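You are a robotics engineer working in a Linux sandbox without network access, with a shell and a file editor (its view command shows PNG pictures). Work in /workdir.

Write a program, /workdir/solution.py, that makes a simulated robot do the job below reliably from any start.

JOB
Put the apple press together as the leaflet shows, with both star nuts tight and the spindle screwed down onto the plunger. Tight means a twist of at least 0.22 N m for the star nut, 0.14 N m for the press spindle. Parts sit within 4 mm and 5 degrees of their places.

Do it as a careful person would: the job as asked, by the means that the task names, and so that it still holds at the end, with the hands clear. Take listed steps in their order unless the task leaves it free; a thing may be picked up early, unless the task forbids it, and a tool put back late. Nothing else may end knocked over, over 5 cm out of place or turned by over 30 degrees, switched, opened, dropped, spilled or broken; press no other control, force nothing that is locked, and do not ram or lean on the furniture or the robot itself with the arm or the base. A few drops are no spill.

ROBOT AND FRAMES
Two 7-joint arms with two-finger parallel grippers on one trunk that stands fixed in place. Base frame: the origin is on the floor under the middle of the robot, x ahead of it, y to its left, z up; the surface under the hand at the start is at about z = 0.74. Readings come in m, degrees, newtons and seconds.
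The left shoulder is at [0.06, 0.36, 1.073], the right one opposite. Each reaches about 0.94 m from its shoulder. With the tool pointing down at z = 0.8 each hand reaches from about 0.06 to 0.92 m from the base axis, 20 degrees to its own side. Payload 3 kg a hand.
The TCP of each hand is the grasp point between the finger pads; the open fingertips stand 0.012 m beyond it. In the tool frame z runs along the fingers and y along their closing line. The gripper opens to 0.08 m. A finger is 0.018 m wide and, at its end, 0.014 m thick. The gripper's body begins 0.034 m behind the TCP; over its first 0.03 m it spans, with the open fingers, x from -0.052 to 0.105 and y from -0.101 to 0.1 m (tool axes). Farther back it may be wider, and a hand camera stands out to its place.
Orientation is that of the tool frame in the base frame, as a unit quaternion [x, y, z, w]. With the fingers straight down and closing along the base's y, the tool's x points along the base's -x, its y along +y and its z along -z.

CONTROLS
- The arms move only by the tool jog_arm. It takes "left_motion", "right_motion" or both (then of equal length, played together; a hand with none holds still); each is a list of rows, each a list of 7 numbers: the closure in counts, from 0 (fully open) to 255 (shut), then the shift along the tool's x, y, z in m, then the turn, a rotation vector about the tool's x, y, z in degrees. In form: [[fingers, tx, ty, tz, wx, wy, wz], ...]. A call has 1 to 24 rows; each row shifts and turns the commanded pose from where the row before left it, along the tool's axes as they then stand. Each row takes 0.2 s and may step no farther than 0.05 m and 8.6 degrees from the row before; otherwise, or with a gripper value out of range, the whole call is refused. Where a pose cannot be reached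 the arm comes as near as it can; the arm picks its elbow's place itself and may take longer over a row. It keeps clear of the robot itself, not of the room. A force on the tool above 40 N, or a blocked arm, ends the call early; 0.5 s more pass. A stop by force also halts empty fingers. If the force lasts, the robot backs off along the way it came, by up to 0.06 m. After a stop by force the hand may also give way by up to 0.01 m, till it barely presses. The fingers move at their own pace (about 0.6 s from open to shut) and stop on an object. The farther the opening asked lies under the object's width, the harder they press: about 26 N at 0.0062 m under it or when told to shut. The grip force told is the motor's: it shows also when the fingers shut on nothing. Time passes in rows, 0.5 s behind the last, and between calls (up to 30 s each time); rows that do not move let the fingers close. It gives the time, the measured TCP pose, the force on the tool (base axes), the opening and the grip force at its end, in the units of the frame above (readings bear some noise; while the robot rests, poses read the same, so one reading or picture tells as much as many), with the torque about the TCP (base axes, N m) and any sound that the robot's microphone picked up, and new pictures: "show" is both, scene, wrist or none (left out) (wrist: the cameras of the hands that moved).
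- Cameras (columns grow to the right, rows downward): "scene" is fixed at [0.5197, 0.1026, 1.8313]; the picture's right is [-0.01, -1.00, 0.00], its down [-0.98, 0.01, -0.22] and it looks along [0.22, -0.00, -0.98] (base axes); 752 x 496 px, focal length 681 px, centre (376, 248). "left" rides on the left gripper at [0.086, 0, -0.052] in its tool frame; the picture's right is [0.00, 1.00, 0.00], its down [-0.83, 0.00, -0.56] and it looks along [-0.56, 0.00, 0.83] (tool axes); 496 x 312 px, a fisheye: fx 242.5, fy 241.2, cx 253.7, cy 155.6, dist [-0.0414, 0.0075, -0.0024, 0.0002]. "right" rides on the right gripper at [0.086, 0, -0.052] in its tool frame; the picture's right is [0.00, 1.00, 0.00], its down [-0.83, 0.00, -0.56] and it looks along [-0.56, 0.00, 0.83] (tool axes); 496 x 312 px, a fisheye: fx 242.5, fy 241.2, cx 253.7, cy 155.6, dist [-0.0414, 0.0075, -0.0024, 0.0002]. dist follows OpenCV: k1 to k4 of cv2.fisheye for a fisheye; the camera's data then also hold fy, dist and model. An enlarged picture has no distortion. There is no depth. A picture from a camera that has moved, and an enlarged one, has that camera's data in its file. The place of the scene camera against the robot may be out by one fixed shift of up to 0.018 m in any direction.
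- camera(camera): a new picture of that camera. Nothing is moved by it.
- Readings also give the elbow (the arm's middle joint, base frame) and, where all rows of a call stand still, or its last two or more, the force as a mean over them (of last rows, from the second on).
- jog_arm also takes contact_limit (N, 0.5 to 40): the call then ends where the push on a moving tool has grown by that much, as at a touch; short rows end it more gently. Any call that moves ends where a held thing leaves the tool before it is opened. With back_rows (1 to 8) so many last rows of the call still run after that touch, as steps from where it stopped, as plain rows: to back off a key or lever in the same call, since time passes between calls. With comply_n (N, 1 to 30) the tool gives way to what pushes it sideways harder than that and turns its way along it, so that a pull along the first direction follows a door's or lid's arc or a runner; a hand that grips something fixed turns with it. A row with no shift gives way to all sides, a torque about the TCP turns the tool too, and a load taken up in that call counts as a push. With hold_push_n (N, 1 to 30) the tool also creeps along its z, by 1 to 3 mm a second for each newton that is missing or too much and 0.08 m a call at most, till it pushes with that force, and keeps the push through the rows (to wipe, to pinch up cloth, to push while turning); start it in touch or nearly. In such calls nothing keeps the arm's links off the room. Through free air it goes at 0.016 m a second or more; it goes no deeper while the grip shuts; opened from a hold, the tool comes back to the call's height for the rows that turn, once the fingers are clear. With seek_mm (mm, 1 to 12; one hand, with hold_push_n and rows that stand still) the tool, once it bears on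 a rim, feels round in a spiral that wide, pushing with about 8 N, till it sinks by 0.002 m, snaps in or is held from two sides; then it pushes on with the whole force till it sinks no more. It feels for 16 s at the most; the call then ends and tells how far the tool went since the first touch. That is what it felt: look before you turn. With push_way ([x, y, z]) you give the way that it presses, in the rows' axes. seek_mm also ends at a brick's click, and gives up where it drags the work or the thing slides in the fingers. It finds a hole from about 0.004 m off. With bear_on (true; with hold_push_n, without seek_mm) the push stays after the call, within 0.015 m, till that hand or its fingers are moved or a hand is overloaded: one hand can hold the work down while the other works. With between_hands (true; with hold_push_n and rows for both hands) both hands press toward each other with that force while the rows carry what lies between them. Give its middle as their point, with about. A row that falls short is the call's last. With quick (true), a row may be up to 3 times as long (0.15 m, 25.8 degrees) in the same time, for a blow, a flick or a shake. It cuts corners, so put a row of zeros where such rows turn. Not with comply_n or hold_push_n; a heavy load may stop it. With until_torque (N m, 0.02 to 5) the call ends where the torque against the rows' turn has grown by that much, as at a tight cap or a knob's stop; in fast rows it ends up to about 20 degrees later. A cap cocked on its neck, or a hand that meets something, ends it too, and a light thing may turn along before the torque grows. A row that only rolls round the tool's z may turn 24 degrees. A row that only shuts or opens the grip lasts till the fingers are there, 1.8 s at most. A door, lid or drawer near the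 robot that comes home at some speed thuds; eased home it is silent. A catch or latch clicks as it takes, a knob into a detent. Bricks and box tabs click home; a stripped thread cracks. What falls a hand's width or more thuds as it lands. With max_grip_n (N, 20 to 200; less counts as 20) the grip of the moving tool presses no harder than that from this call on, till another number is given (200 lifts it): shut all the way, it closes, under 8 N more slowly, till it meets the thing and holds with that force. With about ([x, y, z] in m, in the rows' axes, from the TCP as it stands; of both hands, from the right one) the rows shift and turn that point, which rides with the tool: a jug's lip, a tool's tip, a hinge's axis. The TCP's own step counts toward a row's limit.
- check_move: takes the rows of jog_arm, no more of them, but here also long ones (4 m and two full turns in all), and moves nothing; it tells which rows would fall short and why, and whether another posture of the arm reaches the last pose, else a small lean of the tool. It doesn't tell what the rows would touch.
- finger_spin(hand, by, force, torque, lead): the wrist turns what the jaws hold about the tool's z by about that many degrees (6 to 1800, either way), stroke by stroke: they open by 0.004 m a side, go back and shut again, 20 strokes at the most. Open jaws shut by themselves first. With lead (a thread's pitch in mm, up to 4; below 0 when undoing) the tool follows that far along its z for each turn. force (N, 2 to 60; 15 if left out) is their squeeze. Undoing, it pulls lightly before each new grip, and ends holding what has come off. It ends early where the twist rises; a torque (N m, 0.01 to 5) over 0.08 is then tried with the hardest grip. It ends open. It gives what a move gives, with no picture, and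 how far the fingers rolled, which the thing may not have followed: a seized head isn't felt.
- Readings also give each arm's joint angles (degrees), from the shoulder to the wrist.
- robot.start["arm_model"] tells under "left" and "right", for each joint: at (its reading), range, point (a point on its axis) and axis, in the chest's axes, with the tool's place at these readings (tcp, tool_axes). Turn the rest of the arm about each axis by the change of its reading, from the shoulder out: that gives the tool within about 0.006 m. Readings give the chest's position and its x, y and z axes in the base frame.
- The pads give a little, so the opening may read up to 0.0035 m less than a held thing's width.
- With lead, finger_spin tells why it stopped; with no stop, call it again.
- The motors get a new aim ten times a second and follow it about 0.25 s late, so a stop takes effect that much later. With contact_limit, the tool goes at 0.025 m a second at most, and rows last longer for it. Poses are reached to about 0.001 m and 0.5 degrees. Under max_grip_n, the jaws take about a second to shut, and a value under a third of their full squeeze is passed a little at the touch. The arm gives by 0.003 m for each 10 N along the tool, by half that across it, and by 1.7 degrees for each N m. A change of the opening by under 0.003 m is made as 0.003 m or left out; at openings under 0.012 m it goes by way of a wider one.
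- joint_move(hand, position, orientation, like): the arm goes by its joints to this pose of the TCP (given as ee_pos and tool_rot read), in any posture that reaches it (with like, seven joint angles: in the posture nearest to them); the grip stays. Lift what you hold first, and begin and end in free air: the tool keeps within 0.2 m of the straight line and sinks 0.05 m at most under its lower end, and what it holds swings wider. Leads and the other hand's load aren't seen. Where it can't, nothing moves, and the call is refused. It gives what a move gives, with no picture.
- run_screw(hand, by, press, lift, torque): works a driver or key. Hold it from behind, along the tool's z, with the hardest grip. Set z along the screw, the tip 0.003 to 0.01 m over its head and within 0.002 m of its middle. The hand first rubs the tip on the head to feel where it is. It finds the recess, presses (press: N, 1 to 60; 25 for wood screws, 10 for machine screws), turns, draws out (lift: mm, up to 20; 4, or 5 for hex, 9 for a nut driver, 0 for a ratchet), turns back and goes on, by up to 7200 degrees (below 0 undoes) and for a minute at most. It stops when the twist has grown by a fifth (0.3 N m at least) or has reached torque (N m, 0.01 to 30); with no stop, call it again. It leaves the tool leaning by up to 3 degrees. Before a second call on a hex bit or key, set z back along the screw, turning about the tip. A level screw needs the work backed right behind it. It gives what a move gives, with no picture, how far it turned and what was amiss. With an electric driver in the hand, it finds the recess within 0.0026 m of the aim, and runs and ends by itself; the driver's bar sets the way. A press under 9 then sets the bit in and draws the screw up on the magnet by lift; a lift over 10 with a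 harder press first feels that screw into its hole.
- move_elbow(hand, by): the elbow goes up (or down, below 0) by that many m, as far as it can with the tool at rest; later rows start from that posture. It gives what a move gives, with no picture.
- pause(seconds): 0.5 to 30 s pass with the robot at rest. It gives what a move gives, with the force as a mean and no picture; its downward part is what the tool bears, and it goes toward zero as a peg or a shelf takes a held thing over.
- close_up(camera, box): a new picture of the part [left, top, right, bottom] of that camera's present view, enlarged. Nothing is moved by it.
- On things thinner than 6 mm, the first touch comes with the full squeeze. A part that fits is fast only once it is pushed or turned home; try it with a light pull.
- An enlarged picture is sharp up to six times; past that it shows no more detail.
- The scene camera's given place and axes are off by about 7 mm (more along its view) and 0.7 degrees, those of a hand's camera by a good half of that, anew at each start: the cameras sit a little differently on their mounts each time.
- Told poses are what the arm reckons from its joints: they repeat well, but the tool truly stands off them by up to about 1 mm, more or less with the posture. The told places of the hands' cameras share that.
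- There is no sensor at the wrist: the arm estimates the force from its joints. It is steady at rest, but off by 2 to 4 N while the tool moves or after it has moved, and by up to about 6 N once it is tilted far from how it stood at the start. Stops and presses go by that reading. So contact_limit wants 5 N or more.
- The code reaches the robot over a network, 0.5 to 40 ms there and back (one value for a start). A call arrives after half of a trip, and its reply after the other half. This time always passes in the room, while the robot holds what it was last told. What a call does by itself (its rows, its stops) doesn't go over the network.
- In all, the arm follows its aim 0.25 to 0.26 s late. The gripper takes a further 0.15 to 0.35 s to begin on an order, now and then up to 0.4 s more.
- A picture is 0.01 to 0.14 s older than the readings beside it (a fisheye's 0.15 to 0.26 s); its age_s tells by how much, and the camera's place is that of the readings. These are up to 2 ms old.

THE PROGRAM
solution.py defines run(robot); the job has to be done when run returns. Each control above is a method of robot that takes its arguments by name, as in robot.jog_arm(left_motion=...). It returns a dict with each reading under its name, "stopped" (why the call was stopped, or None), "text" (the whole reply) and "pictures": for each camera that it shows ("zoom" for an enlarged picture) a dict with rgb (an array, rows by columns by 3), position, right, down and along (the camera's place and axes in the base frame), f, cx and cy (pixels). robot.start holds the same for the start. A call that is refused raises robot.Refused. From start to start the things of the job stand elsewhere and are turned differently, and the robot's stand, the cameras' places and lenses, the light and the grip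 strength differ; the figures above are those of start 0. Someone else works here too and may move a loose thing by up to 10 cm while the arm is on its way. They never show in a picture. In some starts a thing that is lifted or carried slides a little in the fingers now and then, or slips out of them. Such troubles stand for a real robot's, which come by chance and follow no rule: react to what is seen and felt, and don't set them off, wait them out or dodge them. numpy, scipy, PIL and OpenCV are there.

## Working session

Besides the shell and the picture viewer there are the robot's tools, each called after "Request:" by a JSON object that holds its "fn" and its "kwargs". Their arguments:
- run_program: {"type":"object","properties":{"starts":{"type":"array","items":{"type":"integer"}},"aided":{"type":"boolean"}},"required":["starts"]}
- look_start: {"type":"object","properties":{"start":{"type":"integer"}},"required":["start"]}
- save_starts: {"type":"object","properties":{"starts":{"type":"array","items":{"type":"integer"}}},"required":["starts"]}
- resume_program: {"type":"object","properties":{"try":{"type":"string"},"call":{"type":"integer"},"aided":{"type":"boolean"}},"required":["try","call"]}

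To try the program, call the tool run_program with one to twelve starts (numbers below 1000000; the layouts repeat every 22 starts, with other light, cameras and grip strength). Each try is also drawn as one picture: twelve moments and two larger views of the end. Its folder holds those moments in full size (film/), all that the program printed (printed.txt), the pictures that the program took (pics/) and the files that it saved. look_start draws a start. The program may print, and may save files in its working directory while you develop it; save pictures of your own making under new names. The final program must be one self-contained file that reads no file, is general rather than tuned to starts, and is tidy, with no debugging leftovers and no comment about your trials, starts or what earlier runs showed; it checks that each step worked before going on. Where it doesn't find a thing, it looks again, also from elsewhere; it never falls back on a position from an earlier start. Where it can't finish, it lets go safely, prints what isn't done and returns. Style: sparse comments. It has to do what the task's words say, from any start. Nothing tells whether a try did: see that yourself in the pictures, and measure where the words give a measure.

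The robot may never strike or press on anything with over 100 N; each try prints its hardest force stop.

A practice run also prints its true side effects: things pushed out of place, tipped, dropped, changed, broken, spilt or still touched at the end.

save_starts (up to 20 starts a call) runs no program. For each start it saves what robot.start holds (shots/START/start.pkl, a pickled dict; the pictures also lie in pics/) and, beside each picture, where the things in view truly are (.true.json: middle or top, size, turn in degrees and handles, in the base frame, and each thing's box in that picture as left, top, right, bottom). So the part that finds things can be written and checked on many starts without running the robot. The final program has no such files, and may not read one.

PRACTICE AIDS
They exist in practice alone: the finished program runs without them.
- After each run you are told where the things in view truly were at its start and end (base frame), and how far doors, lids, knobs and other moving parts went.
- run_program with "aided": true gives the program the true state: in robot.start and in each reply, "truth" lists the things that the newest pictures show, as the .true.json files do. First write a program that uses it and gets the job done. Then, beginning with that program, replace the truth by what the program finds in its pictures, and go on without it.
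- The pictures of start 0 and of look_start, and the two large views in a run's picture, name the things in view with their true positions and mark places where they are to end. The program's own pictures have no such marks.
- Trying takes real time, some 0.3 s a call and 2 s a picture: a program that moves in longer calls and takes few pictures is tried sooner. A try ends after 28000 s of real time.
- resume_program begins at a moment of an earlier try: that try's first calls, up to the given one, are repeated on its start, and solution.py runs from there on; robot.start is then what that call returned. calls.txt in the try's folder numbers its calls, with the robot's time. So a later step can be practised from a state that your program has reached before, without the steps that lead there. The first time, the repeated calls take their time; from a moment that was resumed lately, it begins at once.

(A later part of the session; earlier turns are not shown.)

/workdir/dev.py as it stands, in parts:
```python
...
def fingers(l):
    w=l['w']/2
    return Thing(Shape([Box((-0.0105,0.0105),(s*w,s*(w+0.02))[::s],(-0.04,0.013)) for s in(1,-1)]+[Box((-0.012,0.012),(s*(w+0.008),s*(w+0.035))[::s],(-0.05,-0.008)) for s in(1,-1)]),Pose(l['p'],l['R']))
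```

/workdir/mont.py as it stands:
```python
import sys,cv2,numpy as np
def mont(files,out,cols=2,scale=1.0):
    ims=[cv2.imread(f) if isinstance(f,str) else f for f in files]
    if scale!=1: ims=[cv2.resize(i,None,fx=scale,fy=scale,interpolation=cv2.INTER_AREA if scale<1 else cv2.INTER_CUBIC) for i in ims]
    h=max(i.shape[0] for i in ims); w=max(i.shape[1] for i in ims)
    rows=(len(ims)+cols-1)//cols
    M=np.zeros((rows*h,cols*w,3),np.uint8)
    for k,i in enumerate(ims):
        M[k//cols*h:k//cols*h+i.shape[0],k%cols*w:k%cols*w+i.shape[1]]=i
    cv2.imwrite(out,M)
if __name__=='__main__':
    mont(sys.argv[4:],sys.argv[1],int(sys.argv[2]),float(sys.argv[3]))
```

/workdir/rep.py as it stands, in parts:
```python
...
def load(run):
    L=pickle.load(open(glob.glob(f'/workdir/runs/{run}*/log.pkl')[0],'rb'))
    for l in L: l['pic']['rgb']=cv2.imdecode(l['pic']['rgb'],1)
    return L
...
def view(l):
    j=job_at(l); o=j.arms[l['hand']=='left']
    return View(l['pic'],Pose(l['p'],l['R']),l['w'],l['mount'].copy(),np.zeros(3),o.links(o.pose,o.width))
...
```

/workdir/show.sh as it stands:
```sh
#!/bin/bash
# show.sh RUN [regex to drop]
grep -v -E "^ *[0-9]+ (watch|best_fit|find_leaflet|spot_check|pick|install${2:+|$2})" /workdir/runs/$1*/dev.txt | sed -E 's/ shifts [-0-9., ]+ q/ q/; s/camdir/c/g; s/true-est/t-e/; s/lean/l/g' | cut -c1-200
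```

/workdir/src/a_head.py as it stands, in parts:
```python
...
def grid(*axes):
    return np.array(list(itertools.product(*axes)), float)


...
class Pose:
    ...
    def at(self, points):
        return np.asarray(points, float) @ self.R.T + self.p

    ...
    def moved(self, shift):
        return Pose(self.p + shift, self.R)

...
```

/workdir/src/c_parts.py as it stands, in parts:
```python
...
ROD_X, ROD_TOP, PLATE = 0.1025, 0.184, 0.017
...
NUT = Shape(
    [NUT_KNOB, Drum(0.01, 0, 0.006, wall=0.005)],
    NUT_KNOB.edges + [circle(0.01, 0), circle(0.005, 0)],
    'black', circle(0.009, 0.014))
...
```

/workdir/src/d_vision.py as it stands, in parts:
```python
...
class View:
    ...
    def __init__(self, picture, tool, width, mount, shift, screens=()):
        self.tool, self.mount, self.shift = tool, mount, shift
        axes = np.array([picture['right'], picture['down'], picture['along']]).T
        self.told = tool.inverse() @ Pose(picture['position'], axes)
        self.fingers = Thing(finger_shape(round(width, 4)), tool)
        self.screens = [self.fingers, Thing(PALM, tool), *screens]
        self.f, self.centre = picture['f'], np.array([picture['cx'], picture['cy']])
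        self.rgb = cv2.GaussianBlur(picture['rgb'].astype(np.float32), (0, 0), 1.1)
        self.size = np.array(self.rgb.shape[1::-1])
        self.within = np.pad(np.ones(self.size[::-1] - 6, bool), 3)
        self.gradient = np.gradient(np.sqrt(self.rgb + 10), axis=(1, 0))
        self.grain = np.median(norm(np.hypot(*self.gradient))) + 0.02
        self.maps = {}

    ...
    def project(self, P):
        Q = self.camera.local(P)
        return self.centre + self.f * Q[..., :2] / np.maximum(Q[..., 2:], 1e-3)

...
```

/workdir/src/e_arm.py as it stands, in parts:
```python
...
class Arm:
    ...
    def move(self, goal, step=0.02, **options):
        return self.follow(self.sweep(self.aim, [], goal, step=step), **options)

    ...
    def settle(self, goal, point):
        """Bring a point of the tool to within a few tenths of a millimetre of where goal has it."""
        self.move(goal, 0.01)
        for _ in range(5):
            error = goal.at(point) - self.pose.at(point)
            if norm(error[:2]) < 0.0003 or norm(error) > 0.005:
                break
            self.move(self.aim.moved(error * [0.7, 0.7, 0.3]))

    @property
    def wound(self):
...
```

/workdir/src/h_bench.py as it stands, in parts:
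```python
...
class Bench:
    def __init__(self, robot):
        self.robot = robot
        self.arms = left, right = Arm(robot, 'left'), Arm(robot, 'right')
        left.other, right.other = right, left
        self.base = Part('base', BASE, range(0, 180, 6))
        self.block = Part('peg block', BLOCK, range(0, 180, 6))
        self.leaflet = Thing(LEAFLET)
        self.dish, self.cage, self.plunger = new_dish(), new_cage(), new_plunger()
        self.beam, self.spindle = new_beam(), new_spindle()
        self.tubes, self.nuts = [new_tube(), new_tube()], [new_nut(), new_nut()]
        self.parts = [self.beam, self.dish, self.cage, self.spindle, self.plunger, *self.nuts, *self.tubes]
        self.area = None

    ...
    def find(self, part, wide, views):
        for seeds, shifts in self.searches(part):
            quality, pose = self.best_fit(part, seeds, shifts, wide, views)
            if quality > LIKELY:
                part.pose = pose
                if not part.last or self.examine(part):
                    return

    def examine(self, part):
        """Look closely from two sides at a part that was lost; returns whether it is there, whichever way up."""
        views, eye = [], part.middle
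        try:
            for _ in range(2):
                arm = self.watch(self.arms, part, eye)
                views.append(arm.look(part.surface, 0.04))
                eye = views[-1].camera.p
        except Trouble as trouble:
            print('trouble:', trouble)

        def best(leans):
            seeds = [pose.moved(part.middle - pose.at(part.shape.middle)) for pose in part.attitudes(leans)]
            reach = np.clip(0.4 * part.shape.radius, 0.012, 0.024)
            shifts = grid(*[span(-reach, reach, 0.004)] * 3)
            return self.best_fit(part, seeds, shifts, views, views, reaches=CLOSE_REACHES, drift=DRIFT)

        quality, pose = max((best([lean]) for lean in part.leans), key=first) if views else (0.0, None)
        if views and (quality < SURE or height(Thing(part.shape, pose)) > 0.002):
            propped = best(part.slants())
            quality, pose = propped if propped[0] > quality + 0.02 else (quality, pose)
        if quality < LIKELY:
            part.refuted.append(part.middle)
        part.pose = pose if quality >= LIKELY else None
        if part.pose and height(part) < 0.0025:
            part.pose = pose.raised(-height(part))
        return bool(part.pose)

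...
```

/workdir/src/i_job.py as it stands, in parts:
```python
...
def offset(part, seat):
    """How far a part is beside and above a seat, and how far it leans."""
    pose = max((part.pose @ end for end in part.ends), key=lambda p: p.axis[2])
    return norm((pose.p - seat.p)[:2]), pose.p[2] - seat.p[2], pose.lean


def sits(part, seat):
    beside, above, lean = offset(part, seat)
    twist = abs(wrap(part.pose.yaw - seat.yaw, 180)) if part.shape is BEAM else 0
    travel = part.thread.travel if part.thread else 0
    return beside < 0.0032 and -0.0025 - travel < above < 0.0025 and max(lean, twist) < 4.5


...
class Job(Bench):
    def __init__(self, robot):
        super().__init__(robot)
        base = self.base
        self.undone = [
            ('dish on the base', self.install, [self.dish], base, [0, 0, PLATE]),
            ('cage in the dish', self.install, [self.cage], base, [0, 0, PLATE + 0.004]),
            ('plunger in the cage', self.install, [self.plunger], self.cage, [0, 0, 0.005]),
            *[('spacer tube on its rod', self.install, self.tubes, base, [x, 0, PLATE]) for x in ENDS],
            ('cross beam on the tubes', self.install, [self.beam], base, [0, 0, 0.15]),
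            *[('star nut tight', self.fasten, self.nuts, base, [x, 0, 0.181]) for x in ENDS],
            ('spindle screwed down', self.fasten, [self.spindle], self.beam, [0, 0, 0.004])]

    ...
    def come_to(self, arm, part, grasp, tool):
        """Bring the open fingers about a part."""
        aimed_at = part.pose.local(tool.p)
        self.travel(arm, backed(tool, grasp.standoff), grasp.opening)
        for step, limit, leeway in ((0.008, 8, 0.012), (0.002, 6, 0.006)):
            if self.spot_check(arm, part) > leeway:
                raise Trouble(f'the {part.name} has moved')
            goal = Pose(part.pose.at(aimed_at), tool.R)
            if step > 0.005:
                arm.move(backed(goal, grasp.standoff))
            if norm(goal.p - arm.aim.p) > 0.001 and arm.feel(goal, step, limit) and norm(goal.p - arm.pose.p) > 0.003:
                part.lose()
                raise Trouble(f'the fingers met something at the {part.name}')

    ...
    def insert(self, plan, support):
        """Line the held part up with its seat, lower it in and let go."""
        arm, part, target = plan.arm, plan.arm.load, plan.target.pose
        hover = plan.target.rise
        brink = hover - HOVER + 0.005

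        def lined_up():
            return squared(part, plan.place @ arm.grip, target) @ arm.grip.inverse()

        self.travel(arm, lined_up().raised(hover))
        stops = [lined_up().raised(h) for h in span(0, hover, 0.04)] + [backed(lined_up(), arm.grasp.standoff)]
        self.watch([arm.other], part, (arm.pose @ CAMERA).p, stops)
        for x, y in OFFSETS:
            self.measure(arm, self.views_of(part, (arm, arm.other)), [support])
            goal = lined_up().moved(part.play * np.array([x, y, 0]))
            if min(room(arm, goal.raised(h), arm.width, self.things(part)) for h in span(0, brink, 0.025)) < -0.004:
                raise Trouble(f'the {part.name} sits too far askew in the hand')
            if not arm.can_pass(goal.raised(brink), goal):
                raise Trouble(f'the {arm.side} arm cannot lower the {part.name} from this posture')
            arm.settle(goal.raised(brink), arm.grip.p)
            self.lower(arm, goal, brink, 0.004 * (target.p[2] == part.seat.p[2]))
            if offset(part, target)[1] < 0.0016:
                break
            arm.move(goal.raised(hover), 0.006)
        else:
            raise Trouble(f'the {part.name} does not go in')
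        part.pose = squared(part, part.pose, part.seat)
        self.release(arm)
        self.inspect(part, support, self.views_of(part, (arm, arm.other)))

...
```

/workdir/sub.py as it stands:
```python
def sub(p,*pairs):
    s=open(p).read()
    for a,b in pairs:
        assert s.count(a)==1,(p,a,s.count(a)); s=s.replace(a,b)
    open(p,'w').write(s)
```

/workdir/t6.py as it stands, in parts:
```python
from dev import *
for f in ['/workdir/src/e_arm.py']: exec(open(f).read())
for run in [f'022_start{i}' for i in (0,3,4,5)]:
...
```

```bash
cd /workdir && ./show.sh 029_start6 "find|wound|unwind" | sed -n '2,75p' | cut -c1-190
```

```text
  65 choose juice dish left grasp0 cost 0.32 pick(620.7,283.3,763.0) l20@60 c150 place(693.1,110.4,779.7) l20@0 c90  [4s c68 v15]
  72 measure juice dish (656.1,350.8,769.2) l1.9 | t-e -1.8,-0.4,2.8 tilt 2 slid 4.4 q0.74 [0s c82 v18]
  82 measure juice dish (767.7,113.0,793.9) l0.7 | t-e 0.1,-1.1,1.1 tilt 1 slid 2.9 q0.71 [0s c92 v20]
  88 lower at -0.1,-0.4,-0.3 stopped True F [0.5, -0.5, -1.9] J [6, 46, 16, 103, -49, 22, -31] b14  [3s c101 v20]
  92 inspect juice dish (769.3,110.1,755.8) l0.2 | t-e 0.7,-0.1,1.2 tilt 0 off -0.3,-0.3,-0.8 q0.72 [0s c106 v22]
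 100 choose cage left grasp0 cost 0.00 pick(781.0,497.2,801.5) l0@-151 c151 place(725.9,85.2,822.7) l0@-178 c120  [2s c125 v26]
 107 measure cage (807.4,541.4,768.0) l0.1 | t-e -1.4,0.6,2.0 tilt 0 slid 0.3 q0.80 [0s c138 v29]
 109    call 140 jog_arm ['stopped in row 4 (left hand): the held thing left the tool; the commanded pose is now the measured one']
 109 !! travel: the cage slipped out of the left hand q [] call 140 view 29
 122 examine cage (811.2,527.1,740.2) l0.2 | t-e -0.3,-0.1,-0.2 tilt 0  [5s c162 v35]
 123    wound left [-47.0, -21.0, 32.0, 133.0, 12.0, 65.0, -23.0]
 125 choose cage left grasp1 cost 0.22 pick(794.3,574.6,802.3) l0@-179 c-160 place(733.9,146.1,822.6) l0@-178 c-135  [3s c168 v35]
 132 measure cage (812.5,528.7,768.7) l0.4 | t-e -0.8,-0.7,1.3 tilt 0 slid 2.0 q0.83 [0s c181 v38]
 145 measure cage (768.4,111.2,795.1) l0.4 | t-e 0.7,-2.5,0.9 tilt 0 slid 2.5 q0.59 [0s c191 v40]
 148 lower at -0.2,-0.0,0.3 stopped True F [0.3, -0.2, 1.0] J [17, 46, 1, 88, -1, 46, 63] b47  [2s c195 v40]
 151 inspect cage (769.8,108.4,760.9) l0.2 | t-e 0.1,-0.6,0.1 tilt 0 off 0.2,-2.0,0.3 q0.63 [0s c200 v42]
 159 choose plunger left grasp0 cost 0.26 pick(836.5,385.0,826.8) l0@-76 c137 place(769.9,108.4,852.6) l0@-178 c122  [1s c219 v46]
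 167 measure plunger (837.1,383.6,768.4) l0.3 | t-e -1.0,1.1,3.1 tilt 0 slid 0.2 q0.75 [0s c234 v49]
 177 measure plunger (770.0,110.0,877.0) l0.1 | t-e -0.0,-0.9,0.5 tilt 0 slid 3.7 q0.68 [0s c244 v51]
 187 lower at 1.0,-0.4,1.7 stopped True F [0.4, 0.6, 0.4] J [14, 53, 8, 71, -8, 57, -34] b57  [6s c255 v51]
 192 measure plunger (770.3,107.4,873.5) l0.1 | t-e -0.4,-1.5,-0.0 tilt 0 slid 0.4 q0.67 [0s c259 v53]
 200 lower at 1.2,-1.0,1.8 stopped True F [-1.0, -0.3, 0.8] J [14, 53, 8, 70, -8, 57, -34] b57  [5s c268 v53]
 205 measure plunger (770.9,107.9,873.4) l0.1 | t-e -0.0,-1.0,0.1 tilt 0 slid 0.1 q0.69 [0s c272 v55]
 216 lower at 1.7,-0.9,1.8 stopped True F [-0.2, -1.2, 0.6] J [14, 54, 8, 69, -8, 58, -35] b57  [6s c283 v55]
 222 measure plunger (771.9,107.4,873.3) l0.1 | t-e 1.0,-1.4,0.2 tilt 0 slid 1.2 q0.67 [0s c287 v57]
 232 lower at 1.8,-1.5,1.7 stopped True F [0.3, -0.7, -0.2] J [14, 53, 8, 70, -8, 57, -34] b57  [6s c298 v57]
 236 measure plunger (769.3,107.3,873.4) l0.2 | t-e 1.5,-1.4,0.1 tilt 0 slid 0.2 q0.66 [0s c302 v59]
 245 lower at 2.4,-0.9,1.7 stopped True F [-0.6, -0.6, 0.6] J [14, 54, 8, 69, -8, 58, -35] b57  [5s c313 v59]
 250 measure plunger (772.5,109.0,873.0) l0.1 | t-e 2.5,-1.1,0.5 tilt 0 slid 0.9 q0.66 [0s c317 v61]
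 259 lower at 2.4,-0.6,1.3 stopped True F [1.1, -0.3, 0.7] J [14, 54, 9, 69, -8, 58, -34] b57  [7s c325 v61]
 263 inspect plunger (770.5,106.3,765.7) l0.3 | t-e 2.2,-1.1,1.8 tilt 0 off 0.7,-2.2,0.1 q0.60 [0s c330 v63]
 275 choose spacer tube right grasp2 cost 1.62 pick(841.3,-217.7,885.7) l45@50 c-130 place(769.7,212.9,893.6) l45@45 c-135  [3s c347 v67]
 284 measure spacer tube (841.2,-220.1,819.8) l6.6 | t-e -3.5,-3.4,-3.9 tilt 0 slid 17.7 q0.25,0.22,0.30,0.15,0.65,0.41,0.22 [0s c361 v70]
 288 let_go (820.4,-244.3,940.6) l45@50 c-130  [4s c365 v70]
 288 !! pick: the spacer tube has slid to the fingertips q [0.22, 0.3, 0.15, 0.65, 0.41, 0.22] call 365 view 70
 305 examine spacer tube (843.3,-218.0,784.9) l0.0 | t-e 0.7,-0.0,-0.4 tilt 0  [8s c388 v76]
 308 choose spacer tube right grasp2 cost 1.89 pick(868.5,-159.2,885.7) l45@-40 c140 place(769.7,212.9,893.6) l45@45 c-135  [3s c391 v76]
 317 measure spacer tube (851.5,-145.8,801.7) l16.3 | t-e 3.0,-2.8,-3.5 tilt 0 slid 37.1 q0.33,0.25,0.28,0.16,0.32,0.60,0.60 [0s c404 v79]
 321 let_go (843.6,-135.9,960.2) l45@-40 c140  [3s c408 v79]
 321 !! pick: the spacer tube has slid to the fingertips q [0.25, 0.28, 0.16, 0.32, 0.6, 0.6] call 408 view 79
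 323    wound right [18.0, -20.0, -28.0, 133.0, -10.0, 65.0, -5.0]
 340 examine spacer tube (869.5,-158.3,784.5) l0.2 | t-e 0.3,-0.8,-0.0 tilt 0  [10s c434 v85]
 344 choose spacer tube right grasp2 cost 1.95 pick(843.2,-218.0,885.9) l45@30 c-150 place(769.7,212.9,893.6) l45@45 c-135  [4s c437 v85]
 352 measure spacer tube (844.3,-217.0,836.3) l0.8 | t-e 0.5,-0.4,-0.8 tilt 0 slid 1.3 q0.57 [0s c450 v88]
 362 measure spacer tube (769.3,212.0,951.0) l1.0 | t-e -0.1,0.0,0.5 tilt 1 slid 1.8 q0.63 [0s c461 v91]
 373 lower at 0.7,0.1,2.5 stopped False F [-0.9, 1.9, -1.0] J [34, 73, 10, 45, -3, 18, -9] b18  [7s c472 v91]
 381 measure spacer tube (769.6,212.5,954.6) l0.3 | t-e 0.1,-0.7,0.9 tilt 0 slid 0.4 q0.61 [0s c478 v94]
 389 lower at 0.2,0.3,4.7 stopped False F [-2.0, 2.4, -0.5] J [34, 73, 10, 46, -4, 17, -9] b17  [7s c484 v94]
 393    off aim insert right -0.2,-0.3,5.5 [-0.   0.1  0.1] n 27 c 486 [33.6, 58.2, 9.9, 48.3, -3.3, 29.1, -7.3] []
 397 measure spacer tube (769.4,212.3,957.0) l0.2 | t-e 0.5,-0.6,0.5 tilt 0 slid 0.1 q0.61 [0s c490 v97]
 398    off aim insert right -0.1,-0.1,5.6 [-0.2  0.   0.1] n 3 c 492 [33.6, 59.6, 9.9, 49.1, -3.4, 26.9, -7.5] []
 399    off aim lower right 0.3,0.1,6.1 [-0.3  0.  -0.1] n 7 c 493 [33.5, 60.4, 9.9, 49.4, -3.4, 25.9, -7.6] []
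 404    off aim lower right 0.2,0.5,6.6 [-0.2  0.  -0. ] n 24 c 495 [34.0, 71.6, 9.9, 46.1, -3.6, 18.1, -8.8] []
 406    off aim lower right 0.2,0.4,7.1 [-0.2  0.  -0. ] n 5 c 496 [34.1, 72.7, 9.9, 45.2, -3.6, 17.9, -8.9] []
 406 lower at 0.2,0.4,7.1 stopped False F [-1.2, 1.8, -1.2] J [34, 73, 10, 45, -4, 18, -9] b18  [8s c496 v97]
 410    off aim insert right 1.4,1.5,6.5 [0.1 0.  0. ] n 27 c 498 [33.7, 59.6, 10.1, 45.8, -3.4, 30.0, -7.4] []
 413 measure spacer tube (771.9,214.5,958.0) l0.1 | t-e -0.0,-0.4,0.5 tilt 0 slid 0.2 q0.62 [0s c502 v100]
 414    off aim insert right 1.0,1.3,6.3 [-0.   0.  -0.1] n 3 c 504 [33.6, 59.6, 10.1, 49.2, -3.4, 26.6, -7.4] []
 416    off aim lower right 1.3,1.6,7.2 [ 0.1 -0.  -0.1] n 7 c 505 [33.6, 60.3, 10.1, 49.6, -3.5, 25.5, -7.5] []
 430 lower at 1.8,1.2,21.9 stopped True F [-3.1, 1.7, 0.3] J [34, 70, 10, 47, -4, 18, -9] b18  [15s c513 v100]
 438 measure spacer tube (769.6,214.1,951.7) l0.3 | t-e 0.1,-0.4,0.8 tilt 0 slid 0.2 q0.64 [0s c519 v103]
 449 lower at 0.3,-0.1,21.4 stopped True F [-6.5, -5.8, -0.4] J [34, 71, 10, 47, -4, 18, -9] b17  [9s c529 v103]
 456 measure spacer tube (770.5,214.4,952.2) l0.9 | t-e -0.2,-0.1,0.3 tilt 1 slid 0.1 q0.59 [0s c535 v106]
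 466 lower at 0.5,0.6,0.8 stopped False F [-1.8, 1.3, -0.5] J [34, 73, 11, 47, -4, 16, -9] b15  [6s c546 v106]
 469 inspect spacer tube (769.5,213.4,755.9) l0.4 | t-e 0.3,-0.7,0.6 tilt 0 off -0.1,0.4,-0.7 q0.57 [0s c552 v109]
 477 choose spacer tube right grasp4 cost 0.87 pick(869.8,-158.2,888.5) l33@15 c-165 place(769.8,7.9,896.6) l33@30 c-150  [3s c565 v113]
 484 measure spacer tube (871.4,-157.6,836.1) l1.1 | t-e 0.8,0.0,-1.5 tilt 0 slid 2.5 q0.65 [0s c578 v116]
 494 measure spacer tube (769.6,9.1,950.0) l1.5 | t-e -0.0,-1.1,1.5 tilt 1 slid 3.4 q0.56,0.54,0.49,0.56,0.28,0.20,0.21 [1s c588 v119]
 505 lower at 0.7,0.6,1.8 stopped False F [-4.0, -2.1, -1.6] J [21, 46, 7, 89, -7, 13, 1] b13  [9s c595 v119]
 514 measure spacer tube (770.0,8.6,954.0) l0.7 | t-e -0.5,-1.3,1.5 tilt 0 slid 0.4 q0.50,0.52,0.48,0.22,0.21,0.55,0.19 [2s c601 v122]
 523 lower at 0.9,0.0,2.6 stopped False F [-2.2, 1.5, -1.1] J [21, 46, 7, 90, -6, 12, 0] b12  [7s c608 v122]
 530 measure spacer tube (768.3,7.6,953.4) l0.5 | t-e 0.1,-0.5,1.1 tilt 1 slid 0.2 q0.57 [0s c614 v125]
 542 lower at -1.0,0.4,0.7 stopped False F [0.5, -1.6, 0.3] J [22, 46, 6, 90, -7, 11, 1] b11  [9s c624 v125]
 545 inspect spacer tube (770.3,7.7,756.4) l0.2 | t-e 0.7,-0.9,0.1 tilt 0 off 0.7,-0.2,-0.2 q0.65 [0s c630 v128]
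```

```bash
cd /workdir && grep -E "^ *(58[0-9]|59[0-9]|6[0-3][0-9]) " runs/029_start6/dev.txt | grep -v -E "seeds (60|396) |wound|unwind" | cut -c1-150; grep -E "find star" runs/029_start6/dev.txt | head -2 | cut -c1-150; OMP_NUM_THREADS=1 python3 rep.py 029_start6 144 145 146 147 148 149
cat > src/x3.py <<'E'
def run(robot):
    def show(tag, r):
        print(tag, r['right_ee_pos'], r['right_ft_force'], r.get('stopped'))
    r = robot.jog_arm(right_motion=[[0, -0.03, 0.015, 0.015, 0, 0, 0]] * 6 + [[0] * 7] * 2); show('out', r)
    show('pause', robot.pause(seconds=0.6))
    for step in (0.005, 0.002, 0.005):
        r = robot.jog_arm(right_motion=[[0, 0, 0, step, 0, 0, 0]] * 8 + [[0] * 7] * 2, contact_limit=1); show('feel', r)
        show('pause', robot.pause(seconds=0.6))
        show('zero', robot.jog_arm(right_motion=[[0] * 7] * 2))
        show('down10', robot.jog_arm(right_motion=[[0, 0, 0, 0.005, 0, 0, 0]] * 2 + [[0] * 7] * 2))
        show('up20', robot.jog_arm(right_motion=[[0, 0, 0, -0.01, 0, 0, 0]] * 2 + [[0] * 7] * 2))
    print(r['text'][:600])
E
cp solution.py keep.py; cp src/x3.py solution.py
```

```text
 581 lower at 1.5,-0.2,-0.3 stopped False F [0.2, -0.3, 2.4] J [8, 49, 16, 71, -14, 62, -64] b61  [7s c681 v139]
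 585 inspect cross beam (770.6,110.0,889.2) lean0.2 | true-est 0.4,-1.0,0.9 tilt 0 off 0.9,-0.4,-0.4 q0.76 [0s c688 v143]
 585 install cross beam  [40s c688 v143]
 590 refresh star nut LOST q0.54 [0s c700 v147]
 590 best_fit star nut seeds 2 -> 0.49 (1073.5,-452.6,756.8) lean1  [0s c700 v147]
 592 watch right(921.0,-438.2,838.2) lean42@-5 camdir174  [2s c705 v147]
 594 watch right(924.7,-491.6,837.8) lean42@15 camdir-166  [1s c710 v148]
 594 best_fit star nut seeds 3 -> 0.00  [0s c712 v149]
 594 best_fit star nut seeds 3 -> 0.00  [0s c712 v149]
 594 examine star nut None  [4s c712 v149]
 595 best_fit star nut seeds 594 -> 0.23 (935.8,-578.9,752.5) lean91  [1s c712 v149]
 595 best_fit star nut seeds 0 -> 0.00  [0s c712 v149]
 596 best_fit star nut seeds 252 -> 0.43 (970.7,377.8,750.1) lean2  [1s c712 v149]
 597 watch left(894.9,375.3,839.4) lean28@0 camdir-179  [1s c715 v149]
 599 watch left(896.9,437.5,818.0) lean42@-39 camdir141  [1s c720 v150]
 600 best_fit star nut seeds 3 -> 0.00  [0s c722 v151]
 601 best_fit star nut seeds 3 -> 0.00  [0s c722 v151]
 601 examine star nut None  [5s c722 v151]
 605 best_fit star nut seeds 5292 -> 0.54 (1085.8,-450.3,754.0) lean89  [4s c722 v151]
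 608 watch right(912.3,-369.6,902.4) lean28@-24 camdir155  [2s c725 v151]
 609 watch right(937.1,-489.6,834.7) lean42@15 camdir-165  [1s c730 v152]
 610 best_fit star nut seeds 3 -> 0.00  [0s c732 v153]
 610 best_fit star nut seeds 3 -> 0.00  [0s c732 v153]
 610 examine star nut None  [5s c732 v153]
 610 find star nut None  [20s c732 v153]
 617 best_fit star nut seeds 2 -> 0.00  [0s c745 v157]
 618 best_fit star nut seeds 594 -> 0.61 (1161.2,-563.0,761.4) lean88  [1s c745 v157]
 619 watch right(943.6,-521.8,858.7) lean42@-10 camdir170  [2s c748 v157]
 620 watch right(943.6,-521.9,858.7) lean42@-10 camdir170  [0s c752 v158]
 621 best_fit star nut seeds 3 -> 0.00  [0s c753 v159]
 622 best_fit star nut seeds 3 -> 0.00  [0s c753 v159]
 623 examine star nut None  [5s c753 v159]
 623 best_fit star nut seeds 0 -> 0.00  [0s c753 v159]
 624 best_fit star nut seeds 252 -> 0.65 (719.0,-126.3,750.3) lean0  [1s c753 v159]
 626 watch left(657.6,-81.4,838.6) lean28@-36 camdir143  [2s c756 v159]
 628 watch right(653.4,-237.6,865.3) lean28@60 camdir-121  [2s c761 v160]
 630 best_fit star nut seeds 3 -> 0.58 (718.7,-125.0,750.7) lean0  [1s c763 v161]
 630 best_fit star nut seeds 3 -> 0.36 (718.6,-124.9,754.2) lean180  [0s c763 v161]
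 630 examine star nut (718.7,-124.9,740.0) lean0.2 | true-est 0.3,-1.0,0.2 tilt 0  [6s c763 v161]
 630 find star nut (718.7,-124.9,740.0) lean0.2 | true-est 0.3,-1.0,0.2 tilt 0  [14s c763 v161]
 633 choose star nut left grasp2 cost 0.42 pick(718.7,-125.0,756.0) lean15@-8 camdir172 place(769.8,212.9,936.6) lean15@-15 camdir165  [3s c767 v161]
 635 spot_check star nut (718.2,-125.1,739.4) lean0.2 | true-est 0.8,-0.9,0.8 tilt 0 off 0.8 q0.63 [1s c771 v162]
 636 spot_check star nut (717.9,-125.3,738.8) lean0.2 | true-est 1.1,-0.7,1.4 tilt 0 off 0.7 q0.58 [1s c775 v163]
 639 measure star nut (715.4,-125.1,769.2) lean0.8 | true-est 3.5,-0.8,1.0 tilt 0 slid 2.3 shifts 0.0,0.0,0.0 q0.49,0.44,0.49,0.46,0.31,0.34,0.26 [0s 
 639 pick w 35.5 J [40.0, 67.0, -5.0, 58.0, -5.0, 42.0, 34.0]  [6s c780 v164]
  60 find star nut (787.4,-72.3,739.4) lean0.0 | true-est 0.6,0.3,0.8 tilt 0  [0s c65 v15]
  60 find star nut (1069.7,-456.1,740.3) lean0.0 | true-est -281.7,384.1,-0.1 tilt 0  [0s c65 v15]
```

Request:
{"fn": "run_program", "kwargs": {"starts": [6], "aided": true}}

```text
start 6: the program ran to its end; ended at 20 s after 17 calls; force stops 0; side effects: none; picture: runs/030_start6/film.png
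truly, at the start (base frame, m): juice dish middle [0.66, 0.35, 0.755], turned -90.0 degrees; slatted cage middle [0.807, 0.542, 0.782], turned -63.0 degrees; press plunger middle [0.836, 0.385, 0.798], turned -81.0 degrees; spacer tube middle [0.87, -0.159, 0.851], turned -115.0 degrees; spacer tube middle [0.843, -0.218, 0.851], turned -115.0 degrees; cross beam middle [0.609, -0.125, 0.755], turned -107.0 degrees; star nut middle [0.788, -0.072, 0.751], turned -128.0 degrees; star nut middle [0.719, -0.126, 0.751], turned -97.0 degrees; press spindle middle [0.807, -0.295, 0.792], turned -115.0 degrees; apple press base middle [0.77, 0.11, 0.832], turned -90.0 degrees
truly, at the end (base frame, m): juice dish middle [0.66, 0.35, 0.755], turned -90.0 degrees; slatted cage middle [0.807, 0.542, 0.782], turned -63.0 degrees; press plunger middle [0.836, 0.385, 0.798], turned -81.0 degrees; spacer tube middle [0.87, -0.159, 0.851], turned -115.0 degrees; spacer tube middle [0.843, -0.218, 0.851], turned -115.0 degrees; cross beam middle [0.609, -0.125, 0.755], turned -107.0 degrees; star nut middle [0.788, -0.072, 0.751], turned -128.0 degrees; star nut middle [0.719, -0.126, 0.751], turned -97.0 degrees; press spindle middle [0.807, -0.295, 0.792], turned -115.0 degrees; peg block middle [0.839, -0.227, 0.78], turned -115.0 degrees; apple press base middle [0.77, 0.11, 0.832], turned -90.0 degrees
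out [0.6632, -0.131, 0.962] [-0.7, 1.3, -0.2] None
pause [0.6632, -0.131, 0.9622] [-0.9, 1.3, -0.5] None
feel [0.663, -0.131, 0.9613] [-0.8, 0.3, -0.4] stopped in row 2 (right hand): the force on the tool changed by as much as was asked; the commanded pose now lies on the row's line, as far along as the tool got
pause [0.6631, -0.131, 0.9614] [-0.6, 0.4, -0.2] None
zero [0.6631, -0.131, 0.9614] [-0.5, 0.4, -0.2] None
down10 [0.6634, -0.1313, 0.9516] [-2.4, 0.4, -2.2] None
up20 [0.6634, -0.1308, 0.9716] [-0.9, 0.1, 0.2] None
feel [0.6634, -0.1308, 0.9713] [-0.1, -0.6, 0.3] stopped in row 2 (right hand): the force on the tool changed by as much as was asked; the commanded pose now lies on the row's line, as far along as the tool got
pause [0.6635, -0.1308, 0.9712] [-0.2, -0.7, 0.4] None
zero [0.6635, -0.1308, 0.9712] [-0.2, -0.8, 0.2] None
down10 [0.6636, -0.1308, 0.9608] [0.4, 1.4, 0.4] None
up20 [0.6635, -0.1312, 0.9807] [0.0, 0.5, -0.8] None
feel [0.6635, -0.1308, 0.9796] [-0.1, 2.4, 1.0] stopped in row 2 (right hand): the force on the tool changed by as much as was asked; the commanded pose now lies on the row's line, as far along as the tool got
pause [0.6636, -0.1308, 0.9797] [0.0, 2.4, 1.0] None
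zero [0.6636, -0.1308, 0.9797] [-0.2, 2.1, 1.1] None
down10 [0.6636, -0.1309, 0.9699] [-2.3, -1.2, 1.7] None
up20 [0.6638, -0.1309, 0.9897] [-0.9, 1.3, 2.8] None
time: 15.4
left_ee_pos: [0.5057, 0.2429, 1.0401]
left_tool_rot: [0.0, 1.0, 0.0, -0.001]
left_ft_force: [-0.6, -1.0, 0.3]
left_moment: [0.15, -0.1, 0.12]
left_width: 0.08
left_finger_force: 0.1
left_joint angles: [6.8, -12.8, 7.7, 137.6, 2.1, 55.2, 13.1]
left_elbow: [0.0691, 0.3481, 1.399]
right_ee_pos: [0.6635, -0.1308, 0.9796]
right_tool_rot: [0.0, 1.0, 0.0, 0.0]
right_ft_force: [-0.1, 2.4, 1.0]
right_moment: [0.0, -0.18, -0.26]
right_width: 0.08
right_finger_force: 0.1
right_joint angles: [12.0, 22.1, 9.8, 102.5, -4.5, 55.7, 23.6]
right_elbow: [0.2471, -0.306, 1.335]
right joints allow a tur
```

View /workdir/v/a.png

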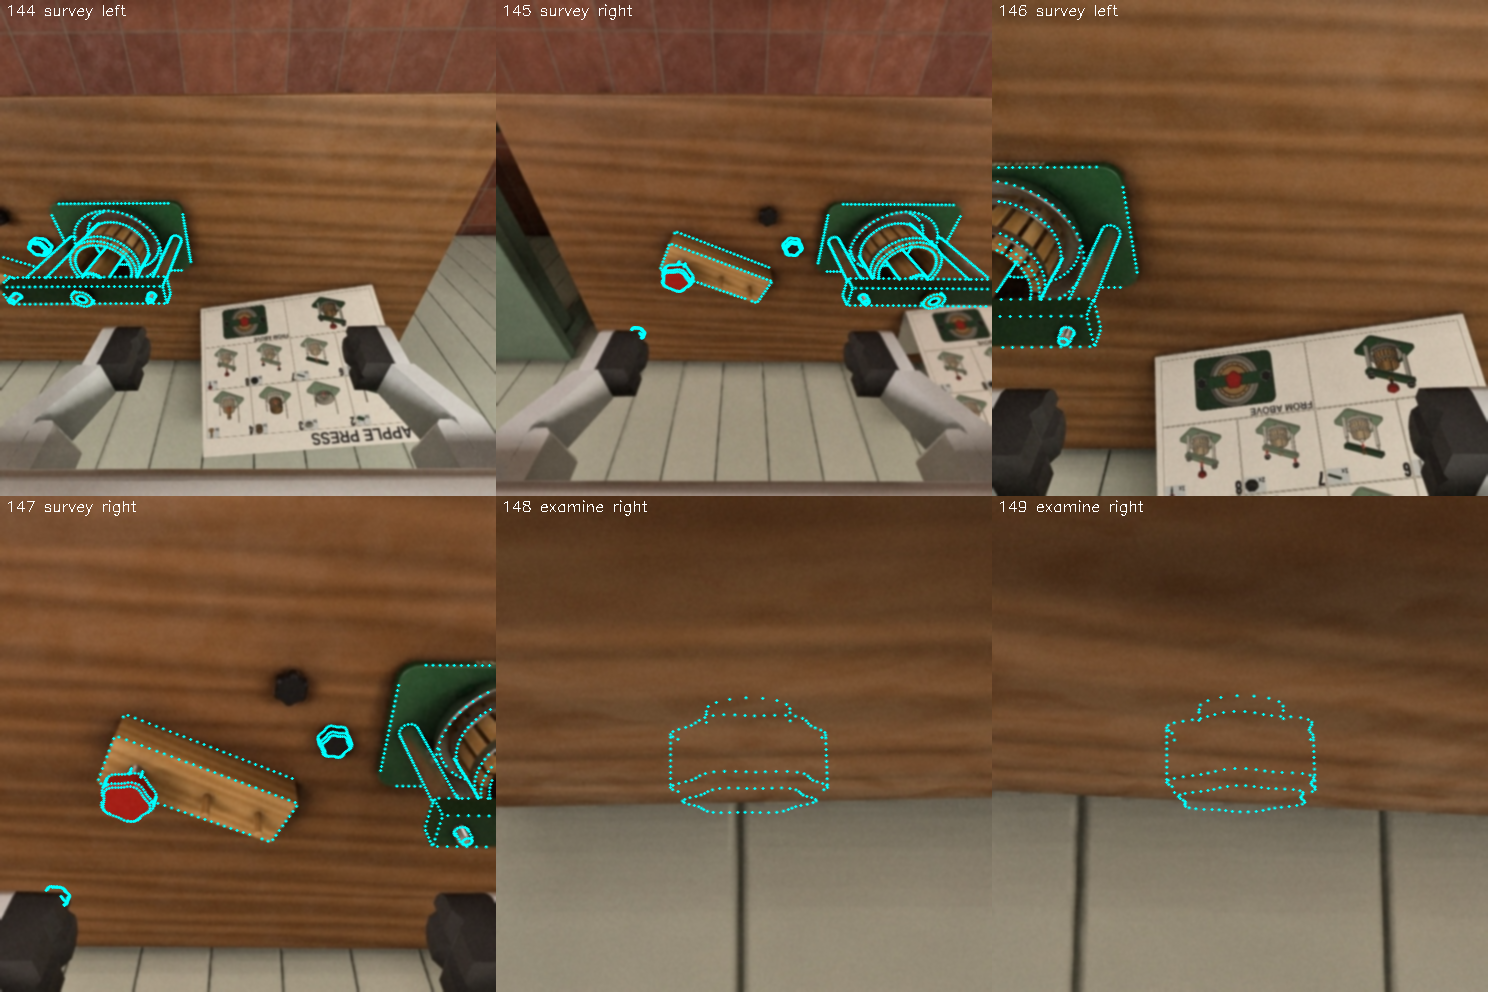

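```bash
cd /workdir && grep find_leaflet runs/029_start*/dev.txt | cut -c1-120; python3 - <<'E'
from sub import sub
sub('src/d_vision.py',
('''        self.within = np.pad(np.ones(self.size[::-1] - 6, bool), 3)
''','''        own = np.pad(np.zeros(self.size[::-1] - 6, np.uint8), 3, constant_values=1)
        for solid in self.fingers.shape.solids:
            corners = self.project(tool.at(grid(*(solid.bounds + [[-0.0015], [0.0015]]).T)))
            cv2.fillConvexPoly(own, cv2.convexHull(np.int32(corners)), 1)
        self.within = own == 0
'''))
sub('src/e_arm.py',
('''            self.move(self.aim.moved(error * [0.7, 0.7, 0.3]))
''','''            self.move(self.aim.moved(error * [0.7, 0.7, 0.3]))
        self.aim = Pose([*goal.p[:2], self.pose.p[2]], self.aim.R)
'''))
sub('src/h_bench.py',
("*self.nuts, *self.tubes]","*self.tubes, *self.nuts]"),
("if not part.last or self.examine(part):","if not (part.last or part.shape is NUT) or self.examine(part):"),
("Look closely from two sides at a part that was lost; returns whether it is there, whichever way up.","Look closely from two sides at a doubtful find; returns whether it is there, whichever way up."))
sub('src/i_job.py',
("beside < 0.0032","beside < 0.0028"),
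("[self.plunger], self.cage, [0, 0, 0.005])","[self.plunger], base, [0, 0, PLATE + 0.0095])"),
("if offset(part, target)[1] < 0.0016:","if offset(part, target)[1] < min(part.entry / 2, 0.008):"),
('''            goal = Pose(part.pose.at(aimed_at), tool.R)
''','''            goal, arm.aim = Pose(part.pose.at(aimed_at), tool.R), Pose(arm.pose.p, arm.aim.R)
'''))
E
cat > t14.py <<'E'
from rep import *
L=load('029_start6')
ims=[]
for i in (145,147,88,164):
    v=view(L[i]); im=np.clip(v.rgb[...,::-1],0,255).astype(np.uint8).copy(); im[~v.within]=im[~v.within]//2+np.uint8([100,0,100]); ims.append(im)
mont(ims,'v/a.png',4,0.8)
E
OMP_NUM_THREADS=1 python3 t14.py
```

```text
runs/029_start10/dev.txt:  43 find_leaflet 996.9,303.1,872.6 q0.86,0.86,0.86,0.86,0.86 [5s c65 v15]
runs/029_start6/dev.txt:  41 find_leaflet 1015.1,455.8,871.4 q0.79,0.79,0.81,0.78,0.79 [4s c65 v15]
runs/029_start7/dev.txt:  43 find_leaflet 1031.8,341.4,872.0 q0.83,0.83,0.83,0.83,0.82 [5s c65 v15]
runs/029_start8/dev.txt:  42 find_leaflet 1023.1,326.4,871.8 q0.76,0.76,0.74,0.76,0.76 [5s c67 v15]
```

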